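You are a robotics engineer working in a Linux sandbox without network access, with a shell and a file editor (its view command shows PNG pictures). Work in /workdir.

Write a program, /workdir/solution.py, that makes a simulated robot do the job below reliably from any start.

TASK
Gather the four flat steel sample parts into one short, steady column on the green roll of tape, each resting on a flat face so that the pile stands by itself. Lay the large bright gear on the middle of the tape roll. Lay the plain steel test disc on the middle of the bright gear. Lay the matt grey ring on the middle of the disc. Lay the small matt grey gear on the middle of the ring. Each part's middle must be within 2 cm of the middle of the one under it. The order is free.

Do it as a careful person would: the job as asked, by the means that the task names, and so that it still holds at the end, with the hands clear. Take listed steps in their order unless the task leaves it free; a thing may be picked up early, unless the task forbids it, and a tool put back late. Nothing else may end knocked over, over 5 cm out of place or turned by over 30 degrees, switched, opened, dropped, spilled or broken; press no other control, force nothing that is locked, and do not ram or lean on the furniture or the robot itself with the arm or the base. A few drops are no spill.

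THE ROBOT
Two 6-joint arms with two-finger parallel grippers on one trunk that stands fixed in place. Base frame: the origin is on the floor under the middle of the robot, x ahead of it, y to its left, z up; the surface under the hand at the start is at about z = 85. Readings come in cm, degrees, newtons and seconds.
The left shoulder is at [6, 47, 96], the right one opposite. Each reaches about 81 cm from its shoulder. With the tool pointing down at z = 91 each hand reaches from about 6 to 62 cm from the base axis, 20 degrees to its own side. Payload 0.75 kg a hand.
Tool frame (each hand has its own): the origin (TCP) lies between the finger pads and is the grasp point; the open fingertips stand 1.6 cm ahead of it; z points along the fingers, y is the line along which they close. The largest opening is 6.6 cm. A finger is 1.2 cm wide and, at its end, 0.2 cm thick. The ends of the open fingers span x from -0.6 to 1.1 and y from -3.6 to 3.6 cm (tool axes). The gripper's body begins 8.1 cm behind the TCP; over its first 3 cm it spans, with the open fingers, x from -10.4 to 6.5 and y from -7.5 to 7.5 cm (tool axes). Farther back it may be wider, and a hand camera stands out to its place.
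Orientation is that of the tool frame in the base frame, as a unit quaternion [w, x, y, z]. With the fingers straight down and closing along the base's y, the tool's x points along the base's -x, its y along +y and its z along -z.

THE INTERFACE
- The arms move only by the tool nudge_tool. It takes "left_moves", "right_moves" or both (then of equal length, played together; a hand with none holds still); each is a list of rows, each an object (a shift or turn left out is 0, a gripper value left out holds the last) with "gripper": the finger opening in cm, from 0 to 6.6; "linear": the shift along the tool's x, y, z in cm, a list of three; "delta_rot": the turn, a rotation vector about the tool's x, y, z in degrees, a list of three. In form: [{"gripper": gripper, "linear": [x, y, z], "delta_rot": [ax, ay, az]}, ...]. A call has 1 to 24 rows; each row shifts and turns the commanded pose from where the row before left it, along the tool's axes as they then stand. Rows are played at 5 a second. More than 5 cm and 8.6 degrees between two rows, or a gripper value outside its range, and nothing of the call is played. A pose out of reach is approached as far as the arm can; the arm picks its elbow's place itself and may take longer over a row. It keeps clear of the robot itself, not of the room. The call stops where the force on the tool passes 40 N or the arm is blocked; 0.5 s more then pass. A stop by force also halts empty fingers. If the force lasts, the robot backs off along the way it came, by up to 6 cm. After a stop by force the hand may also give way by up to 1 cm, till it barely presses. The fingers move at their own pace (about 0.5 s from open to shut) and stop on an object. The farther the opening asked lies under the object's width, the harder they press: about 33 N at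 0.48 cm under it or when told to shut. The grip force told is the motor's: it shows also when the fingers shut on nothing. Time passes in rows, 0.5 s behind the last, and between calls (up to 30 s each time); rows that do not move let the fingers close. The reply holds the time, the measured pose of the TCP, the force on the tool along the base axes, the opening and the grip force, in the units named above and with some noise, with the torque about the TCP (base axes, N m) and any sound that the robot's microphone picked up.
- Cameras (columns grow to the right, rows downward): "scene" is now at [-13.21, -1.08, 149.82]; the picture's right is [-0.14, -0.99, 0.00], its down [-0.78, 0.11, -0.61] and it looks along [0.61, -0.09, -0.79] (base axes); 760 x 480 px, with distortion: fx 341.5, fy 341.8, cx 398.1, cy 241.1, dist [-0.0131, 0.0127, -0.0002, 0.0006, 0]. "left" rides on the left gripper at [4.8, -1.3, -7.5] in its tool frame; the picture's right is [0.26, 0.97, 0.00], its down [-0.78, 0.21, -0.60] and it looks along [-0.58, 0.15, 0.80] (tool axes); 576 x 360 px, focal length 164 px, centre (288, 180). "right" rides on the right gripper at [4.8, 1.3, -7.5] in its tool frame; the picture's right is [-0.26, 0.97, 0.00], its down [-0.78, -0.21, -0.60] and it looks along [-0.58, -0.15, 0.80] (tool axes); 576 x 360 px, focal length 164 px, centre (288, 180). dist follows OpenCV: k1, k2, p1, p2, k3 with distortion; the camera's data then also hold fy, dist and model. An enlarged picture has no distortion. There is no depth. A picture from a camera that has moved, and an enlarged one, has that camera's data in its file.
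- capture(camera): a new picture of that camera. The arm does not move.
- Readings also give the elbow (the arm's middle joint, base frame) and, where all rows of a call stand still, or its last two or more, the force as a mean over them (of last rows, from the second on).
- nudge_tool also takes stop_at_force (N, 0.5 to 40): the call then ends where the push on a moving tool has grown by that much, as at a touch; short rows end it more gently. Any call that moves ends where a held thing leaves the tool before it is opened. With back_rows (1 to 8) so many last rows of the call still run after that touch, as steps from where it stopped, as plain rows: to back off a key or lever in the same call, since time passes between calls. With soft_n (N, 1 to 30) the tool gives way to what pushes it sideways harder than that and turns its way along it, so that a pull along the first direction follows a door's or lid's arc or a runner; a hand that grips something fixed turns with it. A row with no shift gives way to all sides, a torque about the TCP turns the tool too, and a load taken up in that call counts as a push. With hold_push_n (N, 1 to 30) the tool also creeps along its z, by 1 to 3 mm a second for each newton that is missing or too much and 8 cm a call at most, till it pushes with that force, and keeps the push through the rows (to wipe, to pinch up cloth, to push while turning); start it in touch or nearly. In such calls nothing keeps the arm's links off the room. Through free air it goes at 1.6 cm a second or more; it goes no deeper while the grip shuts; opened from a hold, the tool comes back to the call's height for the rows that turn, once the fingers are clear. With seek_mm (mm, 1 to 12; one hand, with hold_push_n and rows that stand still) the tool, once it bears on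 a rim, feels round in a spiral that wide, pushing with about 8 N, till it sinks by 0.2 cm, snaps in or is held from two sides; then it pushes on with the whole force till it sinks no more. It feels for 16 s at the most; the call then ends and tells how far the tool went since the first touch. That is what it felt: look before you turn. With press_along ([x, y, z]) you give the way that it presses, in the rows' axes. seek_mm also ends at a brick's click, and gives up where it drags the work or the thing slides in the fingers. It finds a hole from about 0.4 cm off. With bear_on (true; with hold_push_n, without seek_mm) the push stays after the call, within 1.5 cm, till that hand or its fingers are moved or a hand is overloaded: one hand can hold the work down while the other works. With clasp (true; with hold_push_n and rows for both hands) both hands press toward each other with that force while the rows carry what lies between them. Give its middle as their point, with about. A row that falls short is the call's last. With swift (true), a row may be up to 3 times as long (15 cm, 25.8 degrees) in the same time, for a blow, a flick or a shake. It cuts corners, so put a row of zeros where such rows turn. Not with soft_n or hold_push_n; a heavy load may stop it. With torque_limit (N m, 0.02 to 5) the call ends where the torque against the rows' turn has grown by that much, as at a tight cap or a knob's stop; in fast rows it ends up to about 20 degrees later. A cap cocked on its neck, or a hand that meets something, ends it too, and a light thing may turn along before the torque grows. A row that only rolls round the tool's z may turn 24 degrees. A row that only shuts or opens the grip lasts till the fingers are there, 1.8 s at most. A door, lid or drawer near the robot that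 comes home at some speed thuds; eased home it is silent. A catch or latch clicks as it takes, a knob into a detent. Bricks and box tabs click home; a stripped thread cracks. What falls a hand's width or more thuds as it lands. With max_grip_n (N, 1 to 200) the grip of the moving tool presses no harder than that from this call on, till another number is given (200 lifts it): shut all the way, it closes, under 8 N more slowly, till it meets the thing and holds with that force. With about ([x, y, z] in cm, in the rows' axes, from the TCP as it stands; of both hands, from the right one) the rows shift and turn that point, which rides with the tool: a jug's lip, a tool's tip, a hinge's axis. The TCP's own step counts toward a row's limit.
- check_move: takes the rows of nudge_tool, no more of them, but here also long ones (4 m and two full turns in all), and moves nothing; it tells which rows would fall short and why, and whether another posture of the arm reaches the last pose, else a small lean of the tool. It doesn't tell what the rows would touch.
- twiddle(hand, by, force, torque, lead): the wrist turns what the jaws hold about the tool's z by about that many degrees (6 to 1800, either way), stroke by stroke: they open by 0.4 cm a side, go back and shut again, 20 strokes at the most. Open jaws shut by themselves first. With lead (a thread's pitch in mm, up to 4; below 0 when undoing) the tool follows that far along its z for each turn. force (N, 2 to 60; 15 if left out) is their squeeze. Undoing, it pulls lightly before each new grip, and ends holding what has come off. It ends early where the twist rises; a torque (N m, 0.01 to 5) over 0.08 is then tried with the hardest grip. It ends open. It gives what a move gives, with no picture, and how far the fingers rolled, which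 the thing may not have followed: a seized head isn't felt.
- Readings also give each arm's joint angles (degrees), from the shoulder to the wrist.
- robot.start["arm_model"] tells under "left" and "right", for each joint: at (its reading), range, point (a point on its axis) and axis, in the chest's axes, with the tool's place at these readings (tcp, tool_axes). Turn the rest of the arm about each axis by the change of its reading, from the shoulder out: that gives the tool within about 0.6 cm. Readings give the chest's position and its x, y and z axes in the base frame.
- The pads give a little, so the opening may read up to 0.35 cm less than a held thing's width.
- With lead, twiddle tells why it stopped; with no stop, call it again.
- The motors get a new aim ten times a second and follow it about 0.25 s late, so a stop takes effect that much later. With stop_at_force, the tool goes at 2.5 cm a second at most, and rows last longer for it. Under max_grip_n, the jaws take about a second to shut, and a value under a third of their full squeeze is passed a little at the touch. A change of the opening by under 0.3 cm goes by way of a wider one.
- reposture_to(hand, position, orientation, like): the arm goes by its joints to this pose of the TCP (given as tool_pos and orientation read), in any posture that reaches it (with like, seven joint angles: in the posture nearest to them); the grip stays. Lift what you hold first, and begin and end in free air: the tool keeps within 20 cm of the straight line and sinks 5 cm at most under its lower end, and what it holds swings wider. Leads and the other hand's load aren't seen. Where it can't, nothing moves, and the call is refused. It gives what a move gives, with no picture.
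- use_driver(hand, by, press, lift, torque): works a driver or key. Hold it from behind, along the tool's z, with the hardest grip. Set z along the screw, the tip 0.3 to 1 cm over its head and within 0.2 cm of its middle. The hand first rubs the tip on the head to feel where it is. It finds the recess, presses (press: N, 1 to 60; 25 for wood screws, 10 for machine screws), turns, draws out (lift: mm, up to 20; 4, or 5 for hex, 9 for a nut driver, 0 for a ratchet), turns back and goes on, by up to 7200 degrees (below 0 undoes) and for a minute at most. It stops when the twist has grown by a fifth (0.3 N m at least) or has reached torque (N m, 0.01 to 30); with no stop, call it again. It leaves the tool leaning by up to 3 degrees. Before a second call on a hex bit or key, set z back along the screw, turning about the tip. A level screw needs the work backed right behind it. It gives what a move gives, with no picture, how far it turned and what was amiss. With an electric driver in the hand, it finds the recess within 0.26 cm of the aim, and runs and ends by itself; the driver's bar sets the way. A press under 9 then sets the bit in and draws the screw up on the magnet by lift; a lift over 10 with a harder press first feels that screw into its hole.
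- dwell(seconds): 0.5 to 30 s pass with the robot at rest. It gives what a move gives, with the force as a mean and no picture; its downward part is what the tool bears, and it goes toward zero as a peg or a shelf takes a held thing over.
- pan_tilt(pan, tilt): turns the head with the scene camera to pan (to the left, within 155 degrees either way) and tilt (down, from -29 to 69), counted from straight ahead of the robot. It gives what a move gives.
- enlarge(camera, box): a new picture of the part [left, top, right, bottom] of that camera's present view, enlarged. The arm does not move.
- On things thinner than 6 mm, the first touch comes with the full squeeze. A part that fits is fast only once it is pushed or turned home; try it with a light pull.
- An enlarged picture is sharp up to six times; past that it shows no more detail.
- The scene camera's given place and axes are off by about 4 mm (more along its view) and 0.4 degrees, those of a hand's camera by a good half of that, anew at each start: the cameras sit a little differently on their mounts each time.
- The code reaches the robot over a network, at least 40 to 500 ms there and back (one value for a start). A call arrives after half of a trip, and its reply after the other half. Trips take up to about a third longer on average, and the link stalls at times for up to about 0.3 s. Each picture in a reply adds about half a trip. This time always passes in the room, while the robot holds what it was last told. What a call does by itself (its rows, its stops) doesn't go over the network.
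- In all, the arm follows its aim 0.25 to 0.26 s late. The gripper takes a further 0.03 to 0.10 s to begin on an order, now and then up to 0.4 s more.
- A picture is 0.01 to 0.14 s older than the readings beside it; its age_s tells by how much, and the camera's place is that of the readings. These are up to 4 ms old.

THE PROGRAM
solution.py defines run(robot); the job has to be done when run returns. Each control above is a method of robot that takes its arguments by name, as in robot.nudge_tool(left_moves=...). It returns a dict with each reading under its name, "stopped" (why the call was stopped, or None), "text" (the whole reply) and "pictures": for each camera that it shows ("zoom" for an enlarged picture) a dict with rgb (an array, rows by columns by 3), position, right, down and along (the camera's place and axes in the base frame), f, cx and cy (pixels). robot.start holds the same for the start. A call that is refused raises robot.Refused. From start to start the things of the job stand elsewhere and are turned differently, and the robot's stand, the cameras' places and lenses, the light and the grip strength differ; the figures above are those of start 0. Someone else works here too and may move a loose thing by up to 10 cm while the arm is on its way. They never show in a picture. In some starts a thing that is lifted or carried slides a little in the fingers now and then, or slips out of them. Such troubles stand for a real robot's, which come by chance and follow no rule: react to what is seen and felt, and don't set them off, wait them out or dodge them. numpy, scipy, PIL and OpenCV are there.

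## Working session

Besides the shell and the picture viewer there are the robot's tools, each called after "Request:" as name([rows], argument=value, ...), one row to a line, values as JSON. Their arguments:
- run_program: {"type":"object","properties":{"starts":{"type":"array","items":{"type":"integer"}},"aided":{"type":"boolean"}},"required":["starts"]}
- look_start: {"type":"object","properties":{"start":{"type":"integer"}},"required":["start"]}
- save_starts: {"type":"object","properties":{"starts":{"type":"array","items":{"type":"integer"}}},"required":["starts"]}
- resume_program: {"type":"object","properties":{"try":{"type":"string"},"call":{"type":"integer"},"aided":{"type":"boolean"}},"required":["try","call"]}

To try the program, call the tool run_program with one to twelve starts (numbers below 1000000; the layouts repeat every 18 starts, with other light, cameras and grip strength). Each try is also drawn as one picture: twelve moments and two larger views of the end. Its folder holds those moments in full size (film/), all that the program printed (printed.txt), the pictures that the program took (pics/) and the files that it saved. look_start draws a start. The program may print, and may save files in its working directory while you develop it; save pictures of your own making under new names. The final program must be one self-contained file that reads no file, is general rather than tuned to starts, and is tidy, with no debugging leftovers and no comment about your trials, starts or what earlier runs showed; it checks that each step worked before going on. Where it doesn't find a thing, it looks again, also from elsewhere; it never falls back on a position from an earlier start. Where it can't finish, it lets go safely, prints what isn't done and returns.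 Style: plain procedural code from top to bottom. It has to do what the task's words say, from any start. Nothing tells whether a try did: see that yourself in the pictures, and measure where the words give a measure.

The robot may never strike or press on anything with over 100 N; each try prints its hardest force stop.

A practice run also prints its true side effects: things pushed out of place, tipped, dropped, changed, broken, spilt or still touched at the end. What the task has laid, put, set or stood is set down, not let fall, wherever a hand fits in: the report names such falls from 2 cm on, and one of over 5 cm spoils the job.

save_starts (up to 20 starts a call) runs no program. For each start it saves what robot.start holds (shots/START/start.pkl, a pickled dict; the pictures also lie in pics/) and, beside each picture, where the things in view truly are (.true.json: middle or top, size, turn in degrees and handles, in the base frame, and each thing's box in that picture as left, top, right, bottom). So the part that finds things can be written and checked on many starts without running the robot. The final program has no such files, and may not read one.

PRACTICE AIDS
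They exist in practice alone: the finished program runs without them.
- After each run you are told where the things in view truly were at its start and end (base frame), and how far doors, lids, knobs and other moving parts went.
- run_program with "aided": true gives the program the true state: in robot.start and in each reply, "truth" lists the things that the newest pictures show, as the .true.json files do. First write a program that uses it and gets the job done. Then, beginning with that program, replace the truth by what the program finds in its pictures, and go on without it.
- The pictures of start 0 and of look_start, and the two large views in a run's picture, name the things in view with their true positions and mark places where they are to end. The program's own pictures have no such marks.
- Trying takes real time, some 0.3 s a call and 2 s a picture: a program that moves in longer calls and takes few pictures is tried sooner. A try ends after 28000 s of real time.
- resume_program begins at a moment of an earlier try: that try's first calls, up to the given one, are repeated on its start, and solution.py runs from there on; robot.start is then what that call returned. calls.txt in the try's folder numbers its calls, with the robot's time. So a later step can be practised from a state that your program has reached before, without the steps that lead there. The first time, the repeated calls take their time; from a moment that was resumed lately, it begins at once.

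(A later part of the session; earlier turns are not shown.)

Request:
run_program(starts=[0,1,2,3,5,10], aided=true)

```text
start 0: the program ran to its end; ended at 112 s after 95 calls; force stops 0; side effects: none; picture: runs/003_start0/film.png
truly, at the start (base frame, cm): bright gear middle [48.7, -24.6, 85.5], turned 124.0 degrees; insulating tape middle [45.0, -6.0, 85.9], turned -90.0 degrees; test disc middle [37.4, -10.8, 85.2], turned -55.0 degrees; matt ring middle [30.7, 22.4, 85.6], turned -148.0 degrees; matt gear middle [32.0, 14.8, 85.5], turned 25.0 degrees; finished parts tray middle [56.3, 11.0, 86.1], turned -90.0 degrees; nut middle [55.0, -16.0, 85.4], turned -90.0 degrees; raw parts tray middle [56.5, 40.0, 86.1], turned -90.0 degrees; test disc tray middle [58.5, -41.0, 85.9], turned -90.0 degrees
truly, at the end (base frame, cm): bright gear middle [48.7, -24.6, 85.5], turned 124.0 degrees; insulating tape middle [45.0, -6.0, 85.9], turned -90.0 degrees; test disc middle [37.0, -4.0, 85.2], turned -54.0 degrees; matt ring middle [30.7, 22.4, 85.6], turned -148.0 degrees; matt gear middle [32.0, 14.8, 85.5], turned 25.0 degrees; nail brush middle [55.0, 62.0, 86.7], turned -10.0 degrees; test disc tray middle [58.5, -41.0, 85.9], turned -90.0 degrees; reject tray middle [58.0, -65.0, 86.5], turned -90.0 degrees; pressure knob middle [55.5, 80.0, 99.3], turned to 240.0 degrees (shut 0.0, open 320.0); raw parts tray middle [56.5, 40.0, 86.1], turned -90.0 degrees
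truly, parts that move: pressure knob turns from 0 (shut) to 320 (open) degrees: 240 at the start, 240 to 240 on the way, 240 at the end; start button slides from 0 (shut) to 4 (open) mm: -0 at the start, -0 to -0 on the way, -0 at the end; stop button slides from 0 (shut) to 4 (open) mm: -0 at the start, -0 to -0 on the way, -0 at the end; main switch turns from 0 (shut) to 90 (open) degrees: 90 at the start, 90 to 90 on the way, 90 at the end; zero count button slides from 0 (shut) to 4 (open) mm: -0 at the start, -0 to -0 on the way, -0 at the end; time dial turns from 0 (shut) to 135 (open) degrees: 45 at the start, 45 to 45 on the way, 45 at the end; amplitude dial turns from 0 (shut) to 90 (open) degrees: 90 at the start, 90 to 90 on the way, 90 at the end; top tool cabinet drawer slides from 0 (shut) to 375 (open) mm: 0 at the start, 0 to 0 on the way, 0 at the end

start 1: the program ran to its end; ended at 77 s after 95 calls; force stops 0; side effects: none; picture: runs/003_start1/film.png
truly, at the start (base frame, cm): bright gear middle [42.9, -25.2, 85.5], turned -27.0 degrees; insulating tape middle [45.0, -1.0, 85.9], turned -90.0 degrees; test disc middle [44.9, -11.0, 85.2], turned -111.0 degrees; matt ring middle [43.2, 19.7, 85.6], turned 90.0 degrees; matt gear middle [31.0, 5.1, 85.5], turned -118.0 degrees; nut middle [55.0, -11.0, 85.4], turned -90.0 degrees; finished parts tray middle [56.3, 16.0, 86.1], turned -90.0 degrees
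truly, at the end (base frame, cm): bright gear middle [42.9, -25.2, 85.5], turned -27.0 degrees; insulating tape middle [45.0, -1.0, 85.9], turned -90.0 degrees; test disc middle [44.9, -11.0, 85.2], turned -111.0 degrees; matt ring middle [43.2, 19.7, 85.6], turned 90.0 degrees; matt gear middle [38.8, 5.9, 85.5], turned -119.0 degrees; reject tray middle [58.0, -60.0, 86.5], turned -90.0 degrees; rubber stamp middle [58.0, -75.0, 88.9], turned -82.0 degrees; test disc tray middle [58.5, -36.0, 85.9], turned -90.0 degrees; raw parts tray middle [56.5, 45.0, 86.1], turned -90.0 degrees; nail brush middle [55.0, 67.0, 86.7], turned -10.0 degrees
truly, parts that move: start button slides from 0 (shut) to 4 (open) mm: -0 at the start, -0 to -0 on the way, -0 at the end; stop button slides from 0 (shut) to 4 (open) mm: -0 at the start, -0 to -0 on the way, -0 at the end; zero count button slides from 0 (shut) to 4 (open) mm: -0 at the start, -0 to -0 on the way, -0 at the end; main switch turns from 0 (shut) to 90 (open) degrees: 90 at the start, 90 to 90 on the way, 90 at the end; time dial turns from 0 (shut) to 135 (open) degrees: 45 at the start, 45 to 45 on the way, 45 at the end; cell lamp switch turns from 0 (shut) to 90 (open) degrees: 90 at the start, 90 to 90 on the way, 90 at the end; top tool cabinet drawer slides from 0 (shut) to 375 (open) mm: 0 at the start, 0 to 0 on the way, 0 at the end; reset button slides from 0 (shut) to 4 (open) mm: -0 at the start, -0 to -0 on the way, -0 at the end

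start 2: the program crashed; ended at 63 s after 69 calls; force stops 0; side effects: none; picture: runs/003_start2/film.png
truly, at the start (base frame, cm): bright gear middle [27.3, -27.6, 85.5], turned -174.0 degrees; insulating tape middle [45.0, -6.0, 85.9], turned -90.0 degrees; test disc middle [42.2, -21.1, 85.2], turned 172.0 degrees; matt ring middle [36.9, 18.2, 85.6], turned 61.0 degrees; matt gear middle [33.5, -13.7, 85.5], turned 171.0 degrees; test disc tray middle [58.5, -41.0, 85.9], turned -90.0 degrees; finished parts tray middle [56.3, 11.0, 86.1], turned -90.0 degrees; nut middle [55.0, -16.0, 85.4], turned -90.0 degrees; reject tray middle [58.0, -65.0, 86.5], turned -90.0 degrees; start button middle [78.4, -34.5, 92.5], slid to -0.0 (shut 0.0, open 0.4); stop button middle [78.4, -41.5, 92.5], slid to -0.0 (shut 0.0, open 0.4); zero count button middle [78.4, -48.5, 92.5], slid to -0.0 (shut 0.0, open 0.4); raw parts tray middle [56.5, 40.0, 86.1], turned -90.0 degrees; cell lamp switch middle [78.2, -55.5, 92.7], turned to 90.0 degrees (shut 0.0, open 90.0)
truly, at the end (base frame, cm): bright gear middle [27.3, -27.6, 85.5], turned -174.0 degrees; insulating tape middle [45.0, -6.0, 85.9], turned -90.0 degrees; test disc middle [42.2, -21.1, 85.2], turned 172.0 degrees; matt ring middle [36.9, 18.2, 85.6], turned 61.0 degrees; matt gear middle [33.5, -13.7, 85.5], turned 171.0 degrees; finished parts tray middle [56.3, 11.0, 86.1], turned -90.0 degrees; nut middle [55.0, -16.0, 85.4], turned -90.0 degrees; test disc tray middle [58.5, -41.0, 85.9], turned -90.0 degrees; reject tray middle [58.0, -65.0, 86.5], turned -90.0 degrees; raw parts tray middle [56.5, 40.0, 86.1], turned -90.0 degrees
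truly, parts that move: start button slides from 0 (shut) to 4 (open) mm: -0 at the start, -0 to -0 on the way, -0 at the end; stop button slides from 0 (shut) to 4 (open) mm: -0 at the start, -0 to -0 on the way, -0 at the end; zero count button slides from 0 (shut) to 4 (open) mm: -0 at the start, -0 to -0 on the way, -0 at the end; cell lamp switch turns from 0 (shut) to 90 (open) degrees: 90 at the start, 90 to 90 on the way, 90 at the end; pressure knob turns from 0 (shut) to 320 (open) degrees: 240 at the start, 240 to 240 on the way, 240 at the end; main switch turns from 0 (shut) to 90 (open) degrees: 90 at the start, 90 to 90 on the way, 90 at the end; top tool cabinet drawer slides from 0 (shut) to 375 (open) mm: 0 at the start, 0 to 0 on the way, 0 at the end
Traceback (most recent call last):
  File "solution.py", line 48, in run
    keep('zoom',robot.enlarge(camera=h,box=[int(u-w),int(v-hh),int(u+w),int(v+hh)]),h=h,n=n,dz=dz)
                ~~~~~~~~~~~~~^^^^^^^^^^^^^^^^^^^^^^^^^^^^^^^^^^^^^^^^^^^^^^^^^^^^^^
Refused: -39 is not a number from 0 to 576

start 3: the program ran to its end; ended at 88 s after 95 calls; force stops 0; side effects: none; picture: runs/003_start3/film.png
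truly, at the start (base frame, cm): bright gear middle [39.9, -22.2, 85.5], turned 10.0 degrees; insulating tape middle [50.0, -1.0, 85.9], turned -90.0 degrees; test disc middle [44.5, -15.2, 85.2], turned 52.0 degrees; matt ring middle [36.4, 19.2, 85.6], turned 146.0 degrees; matt gear middle [42.1, 4.5, 85.5], turned 83.0 degrees; finished parts tray middle [61.3, 16.0, 86.1], turned -90.0 degrees; nut middle [60.0, -11.0, 85.4], turned -90.0 degrees; test disc tray middle [63.5, -36.0, 85.9], turned -90.0 degrees
truly, at the end (base frame, cm): bright gear middle [39.9, -22.2, 85.5], turned 10.0 degrees; insulating tape middle [50.0, -1.0, 85.9], turned -90.0 degrees; test disc middle [44.5, -15.2, 85.2], turned 52.0 degrees; matt ring middle [36.4, 19.2, 85.6], turned 146.0 degrees; matt gear middle [42.1, 4.5, 85.5], turned 83.0 degrees; reject tray middle [63.0, -60.0, 86.5], turned -90.0 degrees
truly, parts that move: start button slides from 0 (shut) to 4 (open) mm: -0 at the start, -0 to -0 on the way, -0 at the end; stop button slides from 0 (shut) to 4 (open) mm: -0 at the start, -0 to -0 on the way, -0 at the end; top tool cabinet drawer slides from 0 (shut) to 375 (open) mm: 0 at the start, 0 to 0 on the way, 0 at the end

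start 5: the program ran to its end; ended at 86 s after 95 calls; force stops 0; side effects: none; picture: runs/003_start5/film.png
truly, at the start (base frame, cm): bright gear middle [38.8, -21.3, 85.5], turned 123.0 degrees; insulating tape middle [45.0, -1.0, 85.9], turned -90.0 degrees; test disc middle [29.8, -2.6, 85.2], turned -87.0 degrees; matt ring middle [34.8, 23.0, 85.6], turned 150.0 degrees; matt gear middle [27.1, 11.9, 85.5], turned 130.0 degrees; nut middle [55.0, -11.0, 85.4], turned -90.0 degrees; finished parts tray middle [56.3, 16.0, 86.1], turned -90.0 degrees; test disc tray middle [58.5, -36.0, 85.9], turned -90.0 degrees; raw parts tray middle [56.5, 45.0, 86.1], turned -90.0 degrees
truly, at the end (base frame, cm): bright gear middle [38.8, -21.3, 85.5], turned 123.0 degrees; insulating tape middle [45.0, -1.0, 85.9], turned -90.0 degrees; test disc middle [29.8, -2.6, 85.2], turned -87.0 degrees; matt ring middle [34.8, 23.0, 85.6], turned 150.0 degrees; matt gear middle [27.1, 11.9, 85.5], turned 130.0 degrees; raw parts tray middle [56.5, 45.0, 86.1], turned -90.0 degrees; nail brush middle [55.0, 67.0, 86.7], turned -10.0 degrees
truly, parts that move: start button slides from 0 (shut) to 4 (open) mm: -0 at the start, -0 to -0 on the way, -0 at the end; stop button slides from 0 (shut) to 4 (open) mm: -0 at the start, -0 to -0 on the way, -0 at the end

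start 10: the program ran to its end; ended at 82 s after 95 calls; force stops 0; side effects: none; picture: runs/003_start10/film.png
truly, at the start (base frame, cm): bright gear middle [42.5, -8.8, 85.5], turned -140.0 degrees; insulating tape middle [45.0, -1.0, 85.9], turned -90.0 degrees; test disc middle [30.4, -12.9, 85.2], turned 107.0 degrees; matt ring middle [33.7, 26.5, 85.6], turned 109.0 degrees; matt gear middle [42.3, 9.2, 85.5], turned -42.0 degrees; nut middle [55.0, -11.0, 85.4], turned -90.0 degrees; finished parts tray middle [56.3, 16.0, 86.1], turned -90.0 degrees; test disc tray middle [58.5, -36.0, 85.9], turned -90.0 degrees
truly, at the end (base frame, cm): bright gear middle [42.5, -8.8, 85.5], turned -140.0 degrees; insulating tape middle [49.0, -8.0, 85.9], turned -89.0 degrees; test disc middle [30.4, -12.9, 85.2], turned 107.0 degrees; matt ring middle [33.7, 26.5, 85.6], turned 109.0 degrees; matt gear middle [42.3, 9.2, 85.5], turned -42.0 degrees; nail brush middle [55.0, 67.0, 86.7], turned -10.0 degrees; raw parts tray middle [56.5, 45.0, 86.1], turned -90.0 degrees; reject tray middle [58.0, -60.0, 86.5], turned -90.0 degrees; test disc tray middle [58.5, -36.0, 85.9], turned -90.0 degrees
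truly, parts that move: start button slides from 0 (shut) to 4 (open) mm: -0 at the start, -0 to -0 on the way, -0 at the end; top tool cabinet drawer slides from 0 (shut) to 375 (open) mm: 0 at the start, 0 to 0 on the way, 0 at the end; pressure knob turns from 0 (shut) to 320 (open) degrees: 240 at the start, 240 to 240 on the way, 240 at the end
```

```bash
cd /workdir; cat > dev/lg.py <<'EOF'
import pickle, cv2, numpy as np
def load(path):
    L=pickle.load(open(path+'/log.pkl','rb'))
    for e in L:
        for c in e['r']['pictures'].values():
            c['rgb']=cv2.imdecode(c['rgb'],1)
        e['T']={t['name']:t for t in e['r'].get('truth',[]) or []}
        P=list(e['r']['pictures'].values())
        e['c']=P[0] if P else None
    return L
def sheet(ims,cols,path,size=None):
    if size: ims=[cv2.resize(i,size,interpolation=cv2.INTER_AREA) for i in ims]
    h=max(i.shape[0] for i in ims);w=max(i.shape[1] for i in ims)
    W=np.zeros((h*((len(ims)+cols-1)//cols),w*cols,3),np.uint8)
    for j,i in enumerate(ims):
        if i.ndim==2:i=np.dstack([i]*3)
        W[j//cols*h:j//cols*h+i.shape[0],j%cols*w:j%cols*w+i.shape[1]]=i
    cv2.imwrite(path,W[...,::-1])
EOF
cd dev; python3 -c "
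from lg import *
L=load('../runs/003_start3')
sheet([e['c']['rgb'] for e in L if e['tag']=='zoom'][:15],3,'../pics/a.png')
sheet([e['c']['rgb'] for e in L if e['tag']=='finger']+[e['c']['rgb'] for e in L if e['tag']=='full'][3:12],3,'../pics/b.png')
"
```

```text
(no output)
```

View /workdir/pics/a.png

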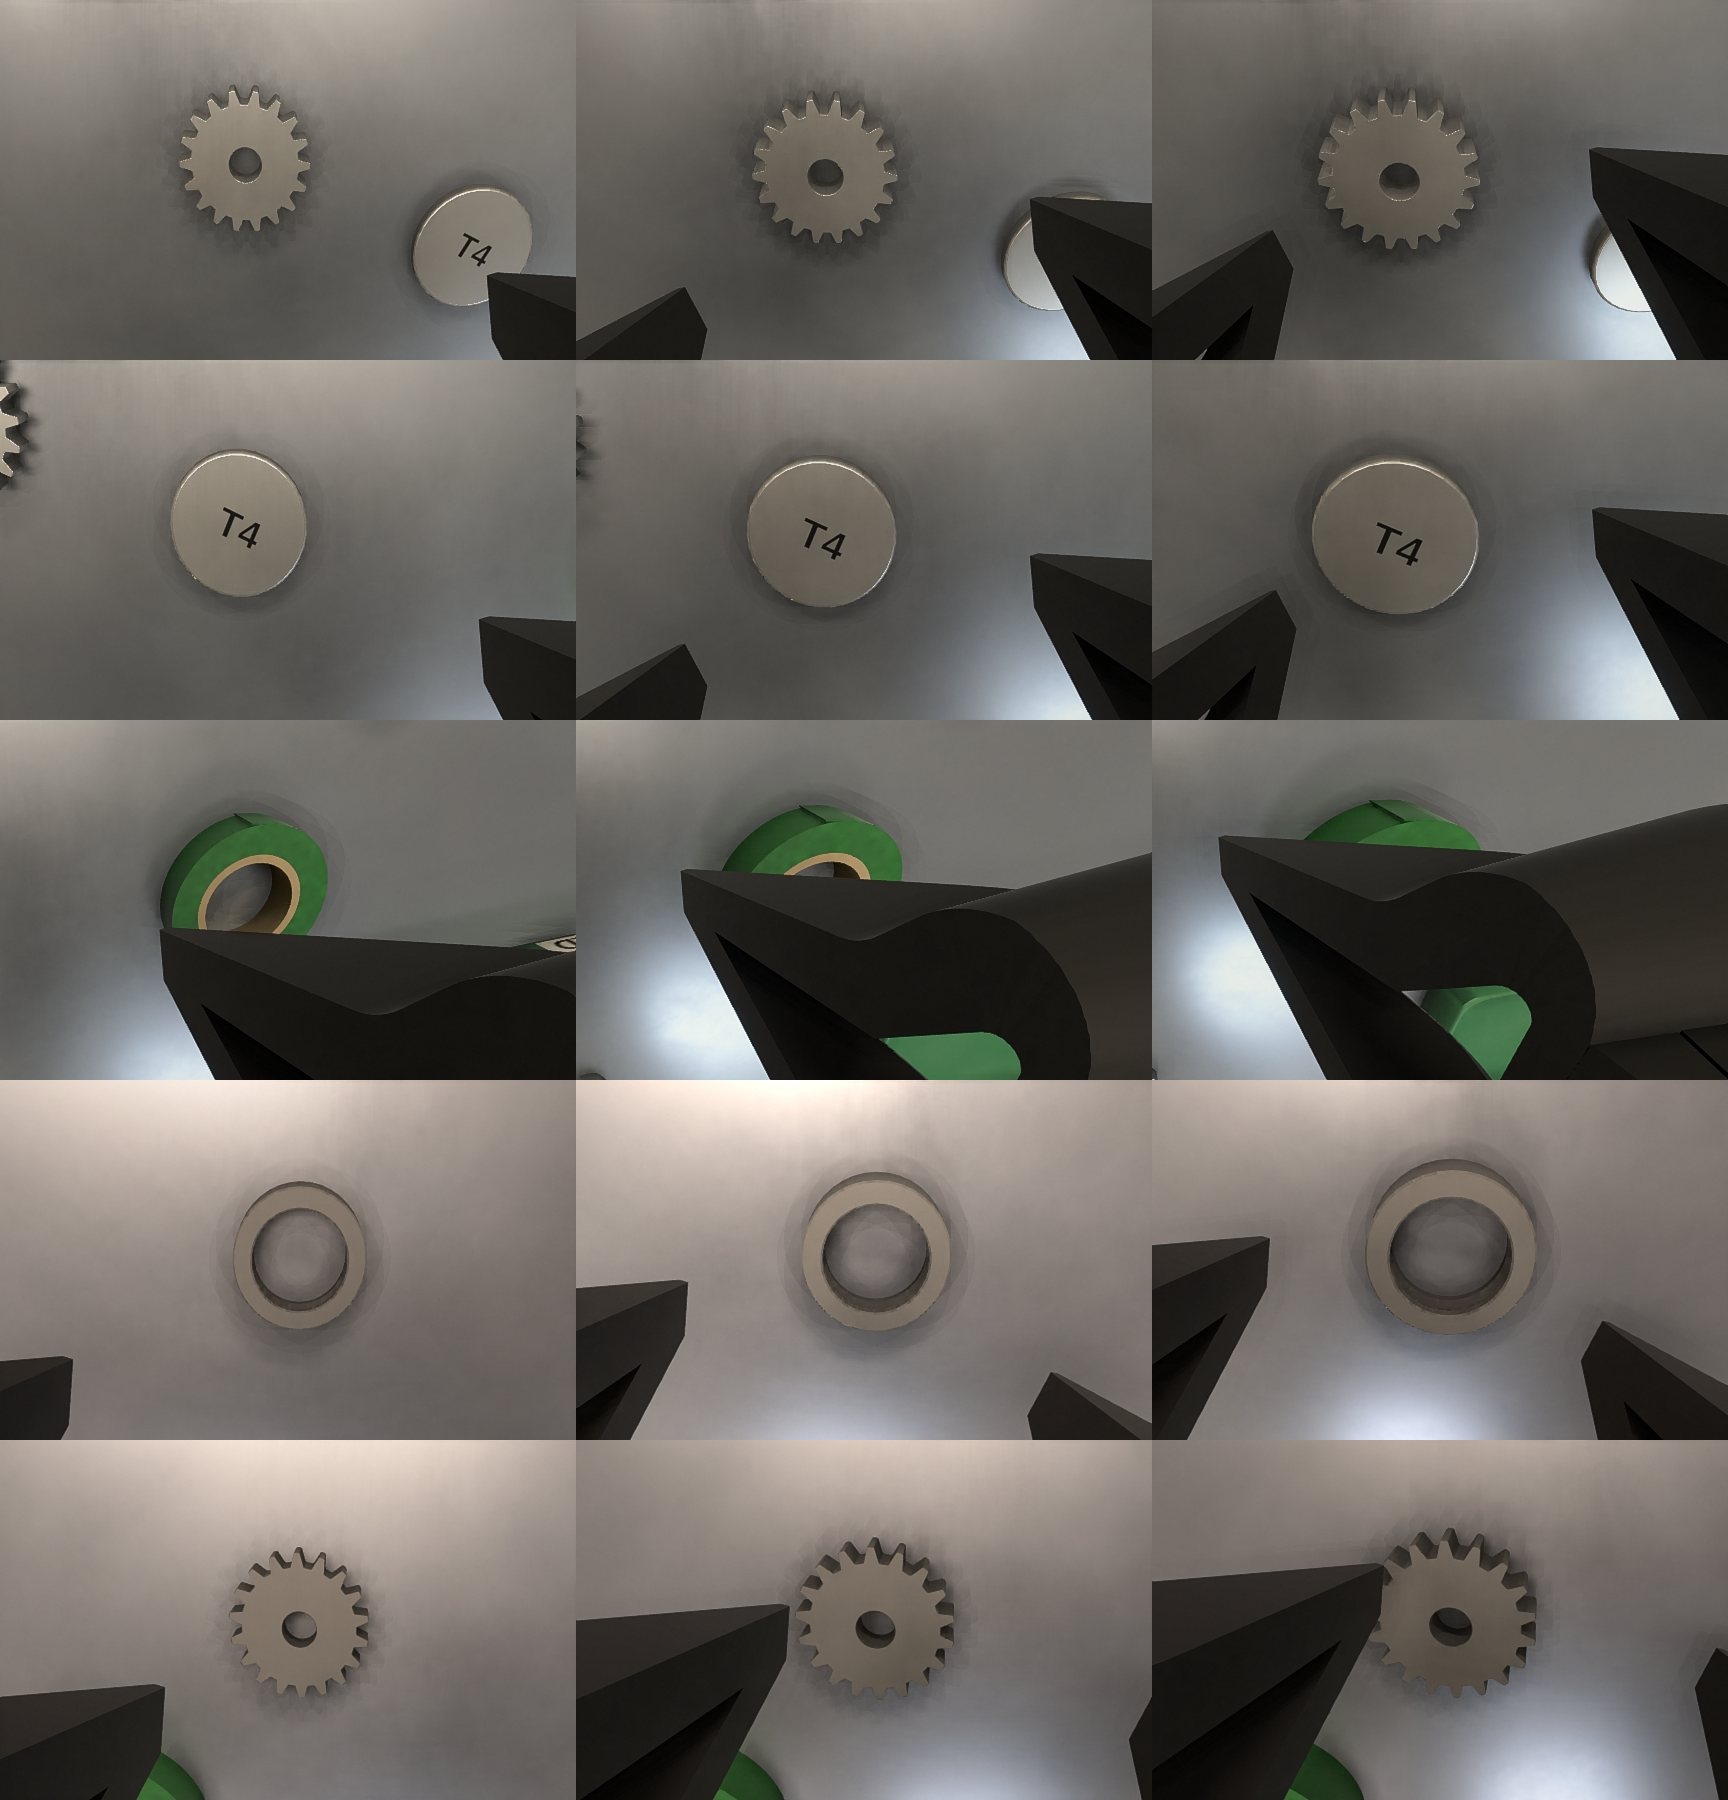

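View /workdir/pics/b.png

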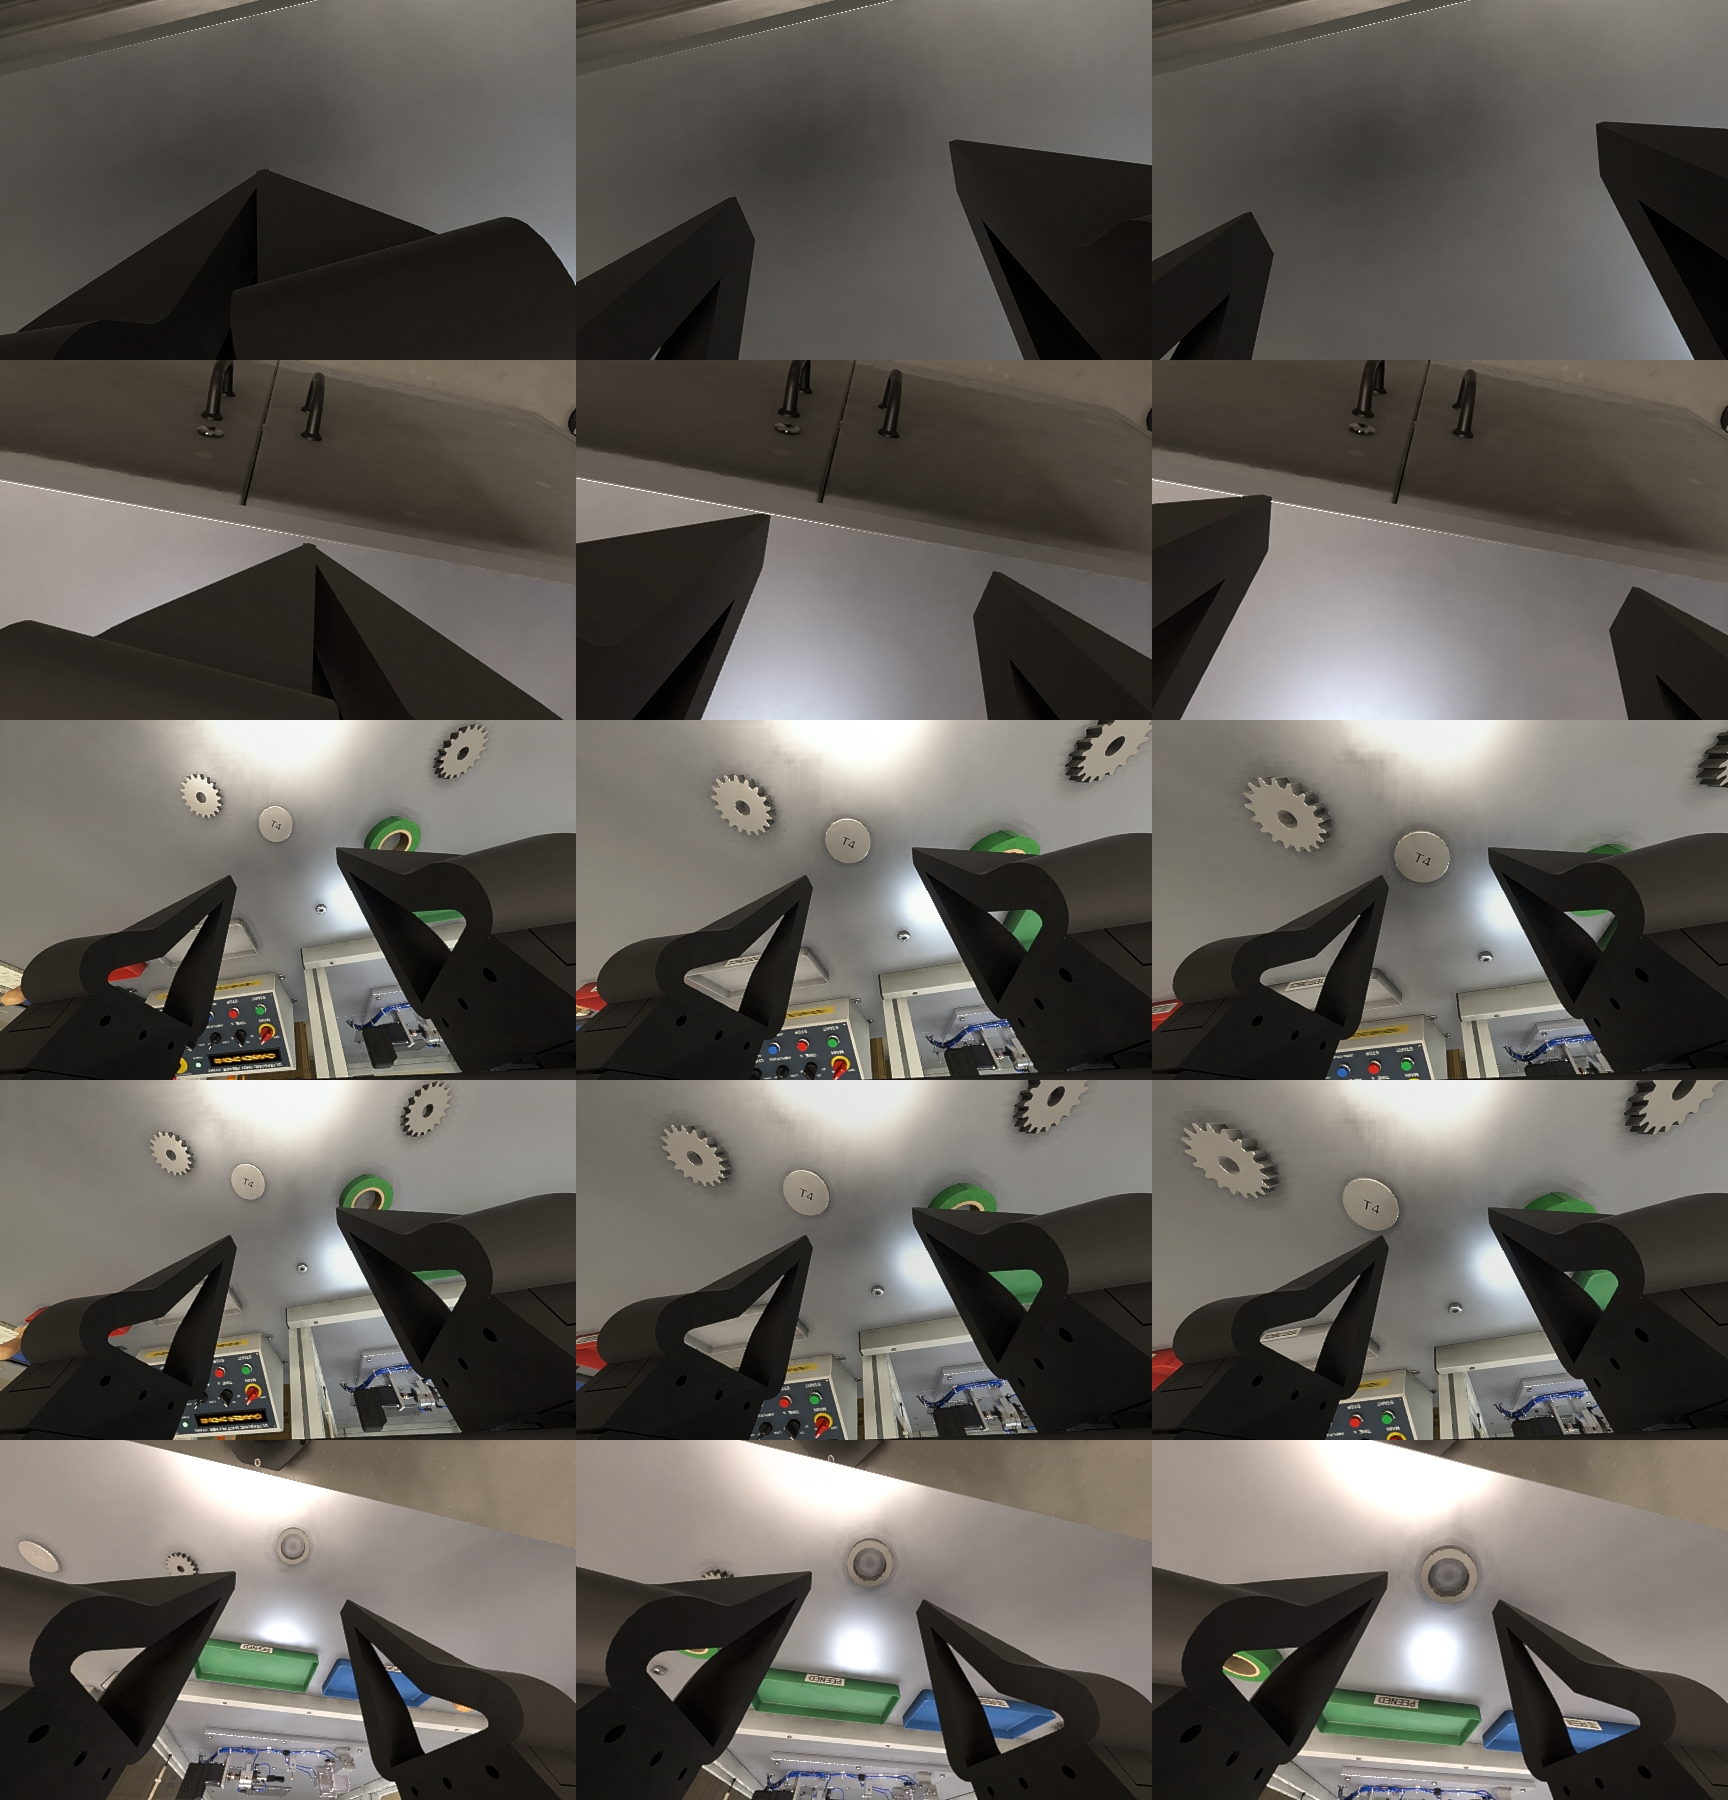

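```bash
cd /workdir/dev; python3 -c "
from lg import *
for s in (3,1):
  L=load(f'../runs/003_start{s}')
  for e in L:
    if e['tag']=='go':
        r=e['r'];h=e['h']
        extra=[l for l in r['text'].split('\n') if not l.startswith(('left_','right_','time','chest','head','left joints','right joints'))]
        print(h,e['p'],(np.array(r[h+'_tool_pos'])-e['p']).round(2),r[h+'_wrist_force'],r[h+'_joint angles'],extra)
print(L[5]['r'].keys())
" | cut -c1-520
```

```text
left [ 30.  45. 110.] [ 0.35  0.03 -0.41] [10.8, -2.0, 3.9] [4.0, -21.2, 0.0, 104.6, 0.8, 96.8, 3.9] []
right [ 30. -48. 110.] [ 0.26 -0.32 -0.08] [11.6, 0.0, 5.5] [-3.7, -21.4, 0.0, 104.2, 0.7, 97.4, -3.6] []
right [ 39.9 -22.2 104. ] [-0.26 -0.42  0.24] [-13.8, -11.2, -7.8] [35.8, 11.0, 0.0, 79.2, 0.4, 89.9, 35.7] []
right [ 39.9 -22.2 100. ] [ 0.11 -0.06  0.65] [4.6, 2.1, 7.7] [35.9, 11.9, 0.0, 84.8, 0.4, 82.6, 35.7] []
right [ 39.9 -22.2  93. ] [0.08 0.07 0.76] [3.5, 2.0, 7.1] [36.1, 14.9, 0.0, 94.0, 0.3, 70.3, 35.8] []
right [ 39.9 -22.2  89.5] [0.06 0.1  0.67] [2.2, 1.4, 6.0] [36.1, 17.5, 0.0, 97.5, 0.3, 64.3, 35.9] []
right [ 39.9 -22.2 104. ] [ 0.02  0.03 -1.27] [-2.8, -1.5, -9.5] [36.1, 13.1, 0.0, 79.1, 0.3, 89.4, 35.9] []
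right [ 44.5 -15.2 104. ] [-0.12 -0.17  0.1 ] [-21.3, -17.4, -11.8] [39.4, 29.9, 0.0, 50.4, 0.3, 99.5, 39.3] []
right [ 44.5 -15.2  99.5] [-0.03  0.01 -0.07] [11.5, 8.3, 7.8] [39.5, 29.6, 0.0, 60.0, 0.3, 90.6, 39.3] []
right [ 44.5 -15.2  92.5] [0.09 0.1  0.57] [5.0, 4.9, 7.1] [39.5, 30.6, 0.0, 70.3, 0.3, 78.4, 39.3] []
right [ 44.5 -15.2  89. ] [0.13 0.14 0.58] [4.6, 4.2, 6.7] [39.5, 32.5, 0.0, 74.0, 0.3, 72.9, 39.3] []
right [ 44.5 -15.2 104. ] [ 0.05  0.   -1.09] [-9.6, -7.9, -10.9] [39.4, 31.5, 0.0, 50.1, 0.3, 99.7, 39.4] []
right [ 50.  -1. 104.] [ -3.82 -10.41  -0.84] [7.1, 5.7, 1.3] [41.4, 50.4, 0.0, 14.8, 0.3, 116.2, 41.4] ['right hand out of reach, approached as far as the arm can: row 2 (row 2: the arm is stretched; short by 3.5 cm and 0.0 degrees)']
right [ 50.   -1.  100.9] [ -4.   -10.45  -0.4 ] [-13.6, -12.8, -8.7] [41.5, 40.8, 0.0, 38.3, 0.3, 101.0, 41.4] []
right [50.  -1.  93.9] [ -3.95 -10.39   0.06] [7.3, 6.8, 4.7] [41.6, 39.3, 0.0, 53.6, 0.2, 87.1, 41.4] []
right [50.  -1.  90.4] [ -3.9  -10.33   0.39] [5.7, 4.9, 6.4] [41.6, 40.0, 0.0, 58.4, 0.2, 81.2, 41.4] []
right [ 50.  -1. 104.] [ -4.07 -10.41  -0.64] [3.8, 2.5, 1.9] [41.6, 47.8, 0.0, 19.5, 0.2, 113.9, 41.5] []
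right [ 35. -39.  98.] [ -3.79 -10.11  -0.3 ] [14.0, -0.9, 4.1] [-5.3, -17.1, 0.0, 124.1, 0.7, 73.8, -5.7] []
right [ 35. -39.  98.] [ -3.83 -10.11  -0.3 ] [11.2, 0.2, 3.3] [-5.3, -17.3, 0.0, 124.2, 0.8, 73.8, -5.7] []
right [ 35. -39.  98.] [ -3.84 -10.11  -0.31] [10.5, -0.3, 2.1] [-5.3, -17.3, 0.0, 124.2, 0.8, 73.7, -5.7] []
right [ 35. -39.  98.] [ -3.84 -10.11  -0.32] [10.2, -0.2, 3.5] [-5.4, -17.3, 0.0, 124.3, 0.8, 73.6, -5.7] []
right [ 35. -39.  98.] [ -3.85 -10.11  -0.32] [9.6, -0.7, 2.9] [-5.4, -17.4, 0.0, 124.3, 0.8, 73.6, -5.7] []
right [ 35. -39.  98.] [ -3.86 -10.11  -0.32] [3.7, -0.2, -1.8] [-5.4, -17.4, 0.0, 124.3, 0.8, 73.6, -5.7] []
right [ 35. -39.  98.] [ -3.87 -10.11  -0.32] [4.2, -0.1, -1.2] [-5.4, -17.4, 0.0, 124.3, 0.8, 73.6, -5.7] []
right [ 30. -48. 110.] [ -3.94 -10.27  -1.02] [0.8, 1.3, -10.5] [-30.0, -23.0, 0.0, 107.3, 0.8, 97.4, -29.9] []
left [ 36.4  19.2 104. ] [-0.32  0.32  0.13] [-12.7, 12.1, -7.7] [42.2, 9.1, 0.0, 81.9, 0.4, 88.6, 42.0] []
left [ 36.4  19.2 100.2] [-0.02 -0.09  0.74] [3.8, -1.9, 7.1] [42.4, 10.0, 0.0, 86.9, 0.4, 82.0, 42.1] []
left [36.4 19.2 93.2] [-0.01 -0.18  0.86] [3.5, -2.1, 6.4] [42.4, 13.1, 0.0, 96.1, 0.4, 69.7, 42.1] []
left [36.4 19.2 89.7] [ 0.2  -0.34  0.81] [3.7, -2.0, 7.1] [42.4, 16.0, 0.0, 99.0, 0.4, 63.9, 42.1] []
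left [ 36.4  19.2 104. ] [-0.24 -0.04 -1.14] [-1.6, 1.2, -9.2] [42.5, 11.0, 0.0, 81.8, 0.4, 88.6, 42.1] []
left [ 42.1   4.5 104. ] [-0.87  2.1   0.4 ] [-7.8, 10.2, -2.6] [48.8, 48.8, 0.0, 15.2, 0.3, 115.6, 48.7] ['left hand out of reach, approached as far as the arm can: row 4 (row 4: the arm is stretched; short by 2.3 cm and 0.0 degrees)']
left [ 42.1   4.5 100. ] [-0.72  1.95 -1.35] [24.5, -27.4, 8.9] [48.8, 42.6, 0.0, 38.6, 0.3, 100.3, 48.7] []
left [42.1  4.5 93. ] [-0.87  2.1  -0.96] [20.3, -21.2, 3.0] [48.8, 40.9, 0.0, 54.4, 0.3, 85.8, 48.7] []
left [42.1  4.5 89.5] [-0.87  2.12 -0.1 ] [10.8, -12.6, 3.5] [48.8, 40.8, 0.0, 59.6, 0.3, 79.7, 48.7] []
left [ 42.1   4.5 104. ] [-1.04  2.2   0.24] [-18.0, 20.9, -11.0] [48.9, 45.6, 0.0, 21.9, 0.2, 112.2, 48.7] []
left [ 50.  -1. 104.] [-8.77  7.49  0.28] [-8.7, 9.1, -3.4] [48.9, 49.2, 0.0, 14.8, 0.2, 115.6, 48.7] ['left hand out of reach, approached as far as the arm can: row 1 (row 1: the arm is stretched; short by 3.0 cm and 0.0 degrees)']
left [ 50.   -1.  100.9] [-8.6   7.32 -1.62] [25.8, -28.8, 8.0] [48.9, 43.6, 0.0, 35.6, 0.2, 102.4, 48.7] []
left [50.  -1.  93.9] [-8.61  7.34 -1.51] [22.5, -24.7, 3.1] [48.9, 42.1, 0.0, 51.6, 0.2, 87.9, 48.7] []
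left [50.  -1.  90.4] [-8.57  7.29 -0.52] [14.0, -15.9, 3.6] [48.9, 42.0, 0.0, 56.5, 0.2, 82.0, 48.7] []
left [ 50.  -1. 104.] [-8.8   7.54  0.33] [-10.5, 12.0, -5.9] [48.9, 48.2, 0.0, 16.6, 0.2, 114.8, 48.7] []
left [35. 34. 98.] [-8.56  7.13 -0.33] [11.2, -4.5, 4.6] [15.3, -25.6, 0.0, 131.1, 0.8, 74.7, 14.9] []
left [35. 34. 98.] [-8.57  7.17 -0.35] [8.9, -5.0, 1.2] [15.0, -25.6, 0.0, 131.1, 1.0, 74.7, 14.6] []
left [35. 34. 98.] [-8.59  7.18 -0.36] [9.0, -3.8, 1.8] [15.0, -25.6, 0.0, 131.2, 1.0, 74.7, 14.6] []
left [35. 34. 98.] [-8.55  7.17 -0.33] [10.5, -5.2, 4.4] [15.0, -25.8, 0.0, 131.2, 1.0, 74.5, 14.6] []
left [35. 34. 98.] [-8.57  7.18 -0.35] [10.4, -4.8, 4.6] [15.0, -25.8, 0.0, 131.3, 1.0, 74.5, 14.6] []
left [35. 34. 98.] [-8.59  7.21 -0.38] [8.3, -1.6, 0.4] [15.1, -25.9, 0.0, 131.3, 0.8, 74.5, 14.7] []
left [35. 34. 98.] [-8.6   7.21 -0.38] [8.7, -0.6, -0.6] [15.1, -25.9, 0.0, 131.3, 0.8, 74.5, 14.7] []
left [ 30.  45. 110.] [-8.73  7.39 -0.89] [1.6, -0.7, -10.3] [-20.9, -36.2, 0.0, 115.9, 1.2, 101.4, -20.6] []
left [ 30.  45. 110.] [ 0.24 -0.06 -0.35] [5.8, -1.5, -1.7] [4.4, -20.9, 0.0, 104.2, 0.6, 97.6, 4.5] []
right [ 30. -48. 110.] [-0.06 -0.01 -0.69] [-1.9, 1.5, -8.6] [-3.2, -21.7, 0.0, 105.5, 0.9, 97.1, -2.9] []
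right [ 42.9 -25.2 104. ] [-0.37 -0.22  0.15] [-15.2, -10.2, -9.0] [30.3, 12.5, 0.0, 77.2, 0.6, 90.0, 30.5] []
right [ 42.9 -25.2 100. ] [ 0.03 -0.01  0.76] [3.7, 0.5, 7.5] [30.3, 13.4, 0.0, 82.6, 0.6, 83.2, 30.4] []
right [ 42.9 -25.2  93. ] [0.03 0.12 0.71] [3.6, 0.5, 7.7] [30.4, 16.4, 0.0, 91.9, 0.6, 70.8, 30.4] []
right [ 42.9 -25.2  89.5] [0.12 0.19 0.69] [2.4, 1.1, 5.6] [30.4, 19.0, 0.0, 95.2, 0.6, 65.0, 30.4] []
right [ 42.9 -25.2 104. ] [-0.09 -0.04 -1.43] [-0.2, 0.1, -9.6] [30.3, 14.8, 0.0, 77.1, 0.6, 90.0, 30.4] []
right [ 44.9 -11.  104. ] [ 0.15 -0.23  0.08] [-21.9, -21.2, -11.8] [42.3, 42.8, 0.0, 27.6, 0.4, 109.8, 42.6] []
right [ 44.9 -11.   99.5] [ 0.31 -0.01 -1.59] [25.8, 23.5, 6.0] [42.4, 40.4, 0.0, 44.1, 0.4, 97.3, 42.6] []
right [ 44.9 -11.   92.5] [ 0.08 -0.06 -1.13] [19.1, 15.8, 2.6] [42.5, 39.6, 0.0, 58.0, 0.4, 83.7, 42.7] []
right [ 44.9 -11.   89. ] [0.25 0.1  0.33] [7.0, 6.2, 5.3] [42.5, 39.7, 0.0, 61.8, 0.4, 78.3, 42.7] []
right [ 44.9 -11.  104. ] [ 0.   -0.2   0.15] [-22.0, -20.4, -11.4] [42.5, 42.4, 0.0, 28.2, 0.4, 109.6, 42.7] []
right [ 45.  -1. 104.] [-0.04 -9.22  0.16] [-9.2, -10.0, -3.5] [43.2, 48.8, 0.0, 15.7, 0.4, 115.5, 43.5] ['right hand out of reach, approached as far as the arm can: row 1 (row 1: the arm is stretched; short by 2.2 cm and 0.0 degrees)']
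right [ 45.   -1.  100.9] [ 0.07 -8.95 -1.7 ] [27.7, 25.3, 7.7] [43.4, 43.8, 0.0, 35.3, 0.4, 102.9, 43.5] []
right [45.  -1.  93.9] [-0.05 -8.98 -1.77] [23.9, 21.7, 2.6] [43.4, 41.8, 0.0, 52.6, 0.4, 87.4, 43.5] []
right [45.  -1.  90.4] [-0.06 -8.81 -0.78] [15.5, 13.6, 3.4] [43.5, 41.9, 0.0, 57.2, 0.4, 81.6, 43.6] []
right [ 45.  -1. 104.] [-0.16 -8.96  0.36] [-15.7, -13.0, -6.2] [43.5, 47.0, 0.0, 18.9, 0.4, 113.3, 43.6] []
right [ 35. -39.  98.] [-0.03 -8.76 -0.51] [15.4, 0.9, 3.0] [-2.1, -9.8, 0.0, 117.5, 1.0, 73.4, -2.3] []
right [ 35. -39.  98.] [-0.05 -8.81 -0.52] [10.1, 0.8, -0.4] [-2.3, -9.8, 0.0, 117.5, 1.0, 73.4, -2.5] []
right [ 35. -39.  98.] [-0.06 -8.81 -0.52] [10.0, -0.5, -0.9] [-2.3, -9.8, 0.0, 117.5, 1.0, 73.4, -2.5] []
right [ 35. -39.  98.] [-0.06 -8.81 -0.51] [9.8, -0.5, -0.7] [-2.3, -9.8, 0.0, 117.5, 1.0, 73.4, -2.5] []
right [ 35. -39.  98.] [-0.07 -8.81 -0.51] [10.5, -0.5, -0.4] [-2.3, -9.9, 0.0, 117.6, 1.0, 73.4, -2.5] []
right [ 35. -39.  98.] [-0.09 -8.81 -0.51] [10.9, 0.0, -0.6] [-2.3, -9.9, 0.0, 117.6, 1.0, 73.4, -2.5] []
right [ 35. -39.  98.] [-0.1  -8.81 -0.51] [10.1, 0.3, -1.0] [-2.3, -9.9, 0.0, 117.6, 1.0, 73.4, -2.5] []
right [ 30. -48. 110.] [-0.04 -9.01 -0.96] [1.5, 0.1, -9.0] [-23.6, -17.4, 0.0, 102.5, 1.1, 96.8, -23.3] []
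left [ 43.2  19.7 104. ] [-0.14  0.26  0.02] [-17.6, 13.4, -9.8] [35.9, 20.1, 0.0, 66.3, 0.6, 93.6, 35.9] []
left [ 43.2  19.7 100.2] [-0.02  0.02  0.65] [5.7, -2.6, 6.6] [36.0, 20.2, 0.0, 72.3, 0.6, 86.9, 36.0] []
left [43.2 19.7 93.2] [ 0.14 -0.16  0.75] [4.6, -1.2, 6.0] [36.1, 22.6, 0.0, 81.8, 0.5, 74.9, 36.0] []
left [43.2 19.7 89.7] [ 0.17 -0.19  0.63] [4.8, -2.4, 5.7] [36.1, 24.8, 0.0, 85.5, 0.5, 68.9, 36.0] []
left [ 43.2  19.7 104. ] [ 0.04 -0.08 -1.67] [-3.2, 2.1, -9.6] [36.1, 22.4, 0.0, 66.0, 0.5, 93.6, 36.1] []
left [ 31.    5.1 104. ] [-0.05 -0.01  0.16] [-12.5, 22.6, -11.5] [59.1, 27.3, 0.0, 54.7, 0.2, 97.9, 59.2] []
left [ 31.    5.1 100. ] [ 0.07 -0.17 -0.01] [7.7, -12.3, 7.0] [59.2, 27.3, 0.0, 62.7, 0.2, 90.3, 59.2] []
left [31.   5.1 93. ] [ 0.06 -0.17  0.75] [1.5, -2.7, 5.6] [59.2, 27.9, 0.0, 73.6, 0.2, 77.7, 59.2] []
left [31.   5.1 89.5] [ 0.06 -0.18  0.82] [2.5, -3.0, 6.4] [59.2, 29.6, 0.0, 77.5, 0.2, 72.1, 59.2] []
left [ 31.    5.1 104. ] [-0.12  0.1  -1.6 ] [-3.3, 4.8, -9.5] [59.2, 28.1, 0.0, 56.7, 0.1, 97.0, 59.2] []
left [ 45.  -1. 104.] [-8.64  3.78  0.24] [-6.4, 9.1, -1.5] [55.5, 49.5, 0.0, 14.3, 0.1, 116.1, 55.6] ['left hand out of reach, approached as far as the arm can: row 2 (row 2: the arm is stretched; short by 1.5 cm and 0.0 degrees)']
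left [ 45.   -1.  100.9] [-8.43  3.54 -1.67] [22.5, -32.7, 9.5] [55.4, 44.1, 0.0, 34.8, 0.1, 102.9, 55.6] []
left [45.  -1.  93.9] [-8.53  3.75 -1.51] [18.0, -27.1, 3.5] [55.4, 41.7, 0.0, 52.3, 0.1, 87.7, 55.5] []
left [45.  -1.  90.4] [-8.49  3.69 -0.58] [11.3, -15.7, 3.4] [55.4, 41.7, 0.0, 57.2, 0.1, 81.7, 55.5] []
left [ 45.  -1. 104.] [-8.56  3.84  0.19] [-6.2, 9.8, -2.1] [55.4, 49.5, 0.0, 14.3, 0.1, 116.1, 55.5] []
left [35. 34. 98.] [-8.3   3.53 -0.1 ] [11.4, -7.7, 5.3] [24.2, -22.5, 0.0, 128.2, 0.5, 74.7, 24.0] []
left [35. 34. 98.] [-8.33  3.54 -0.12] [9.2, -4.0, 2.0] [24.1, -22.5, 0.0, 128.3, 0.5, 74.7, 24.0] []
left [35. 34. 98.] [-8.34  3.55 -0.13] [8.6, -4.6, 2.5] [24.1, -22.6, 0.0, 128.3, 0.5, 74.7, 24.0] []
left [35. 34. 98.] [-8.36  3.54 -0.12] [8.6, -4.4, 2.1] [24.1, -22.6, 0.0, 128.3, 0.5, 74.7, 24.0] []
left [35. 34. 98.] [-8.37  3.55 -0.13] [7.6, -4.3, 1.7] [24.1, -22.6, 0.0, 128.4, 0.5, 74.7, 24.0] []
left [35. 34. 98.] [-8.36  3.57 -0.14] [12.3, -4.9, 4.0] [23.9, -22.8, 0.0, 128.6, 0.7, 74.4, 23.7] []
left [35. 34. 98.] [-8.37  3.58 -0.15] [10.6, -3.7, 0.0] [23.9, -22.8, 0.0, 128.6, 0.7, 74.4, 23.7] []
left [ 30.  45. 110.] [-8.56  3.69 -0.79] [1.1, -1.4, -10.4] [-7.4, -37.6, 0.0, 116.5, 0.9, 102.0, -7.2] []
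dict_keys(['stopped', 'text', '3.09 times; it has an f, cx and cy of its own', 'truth', 'pictures'])
```

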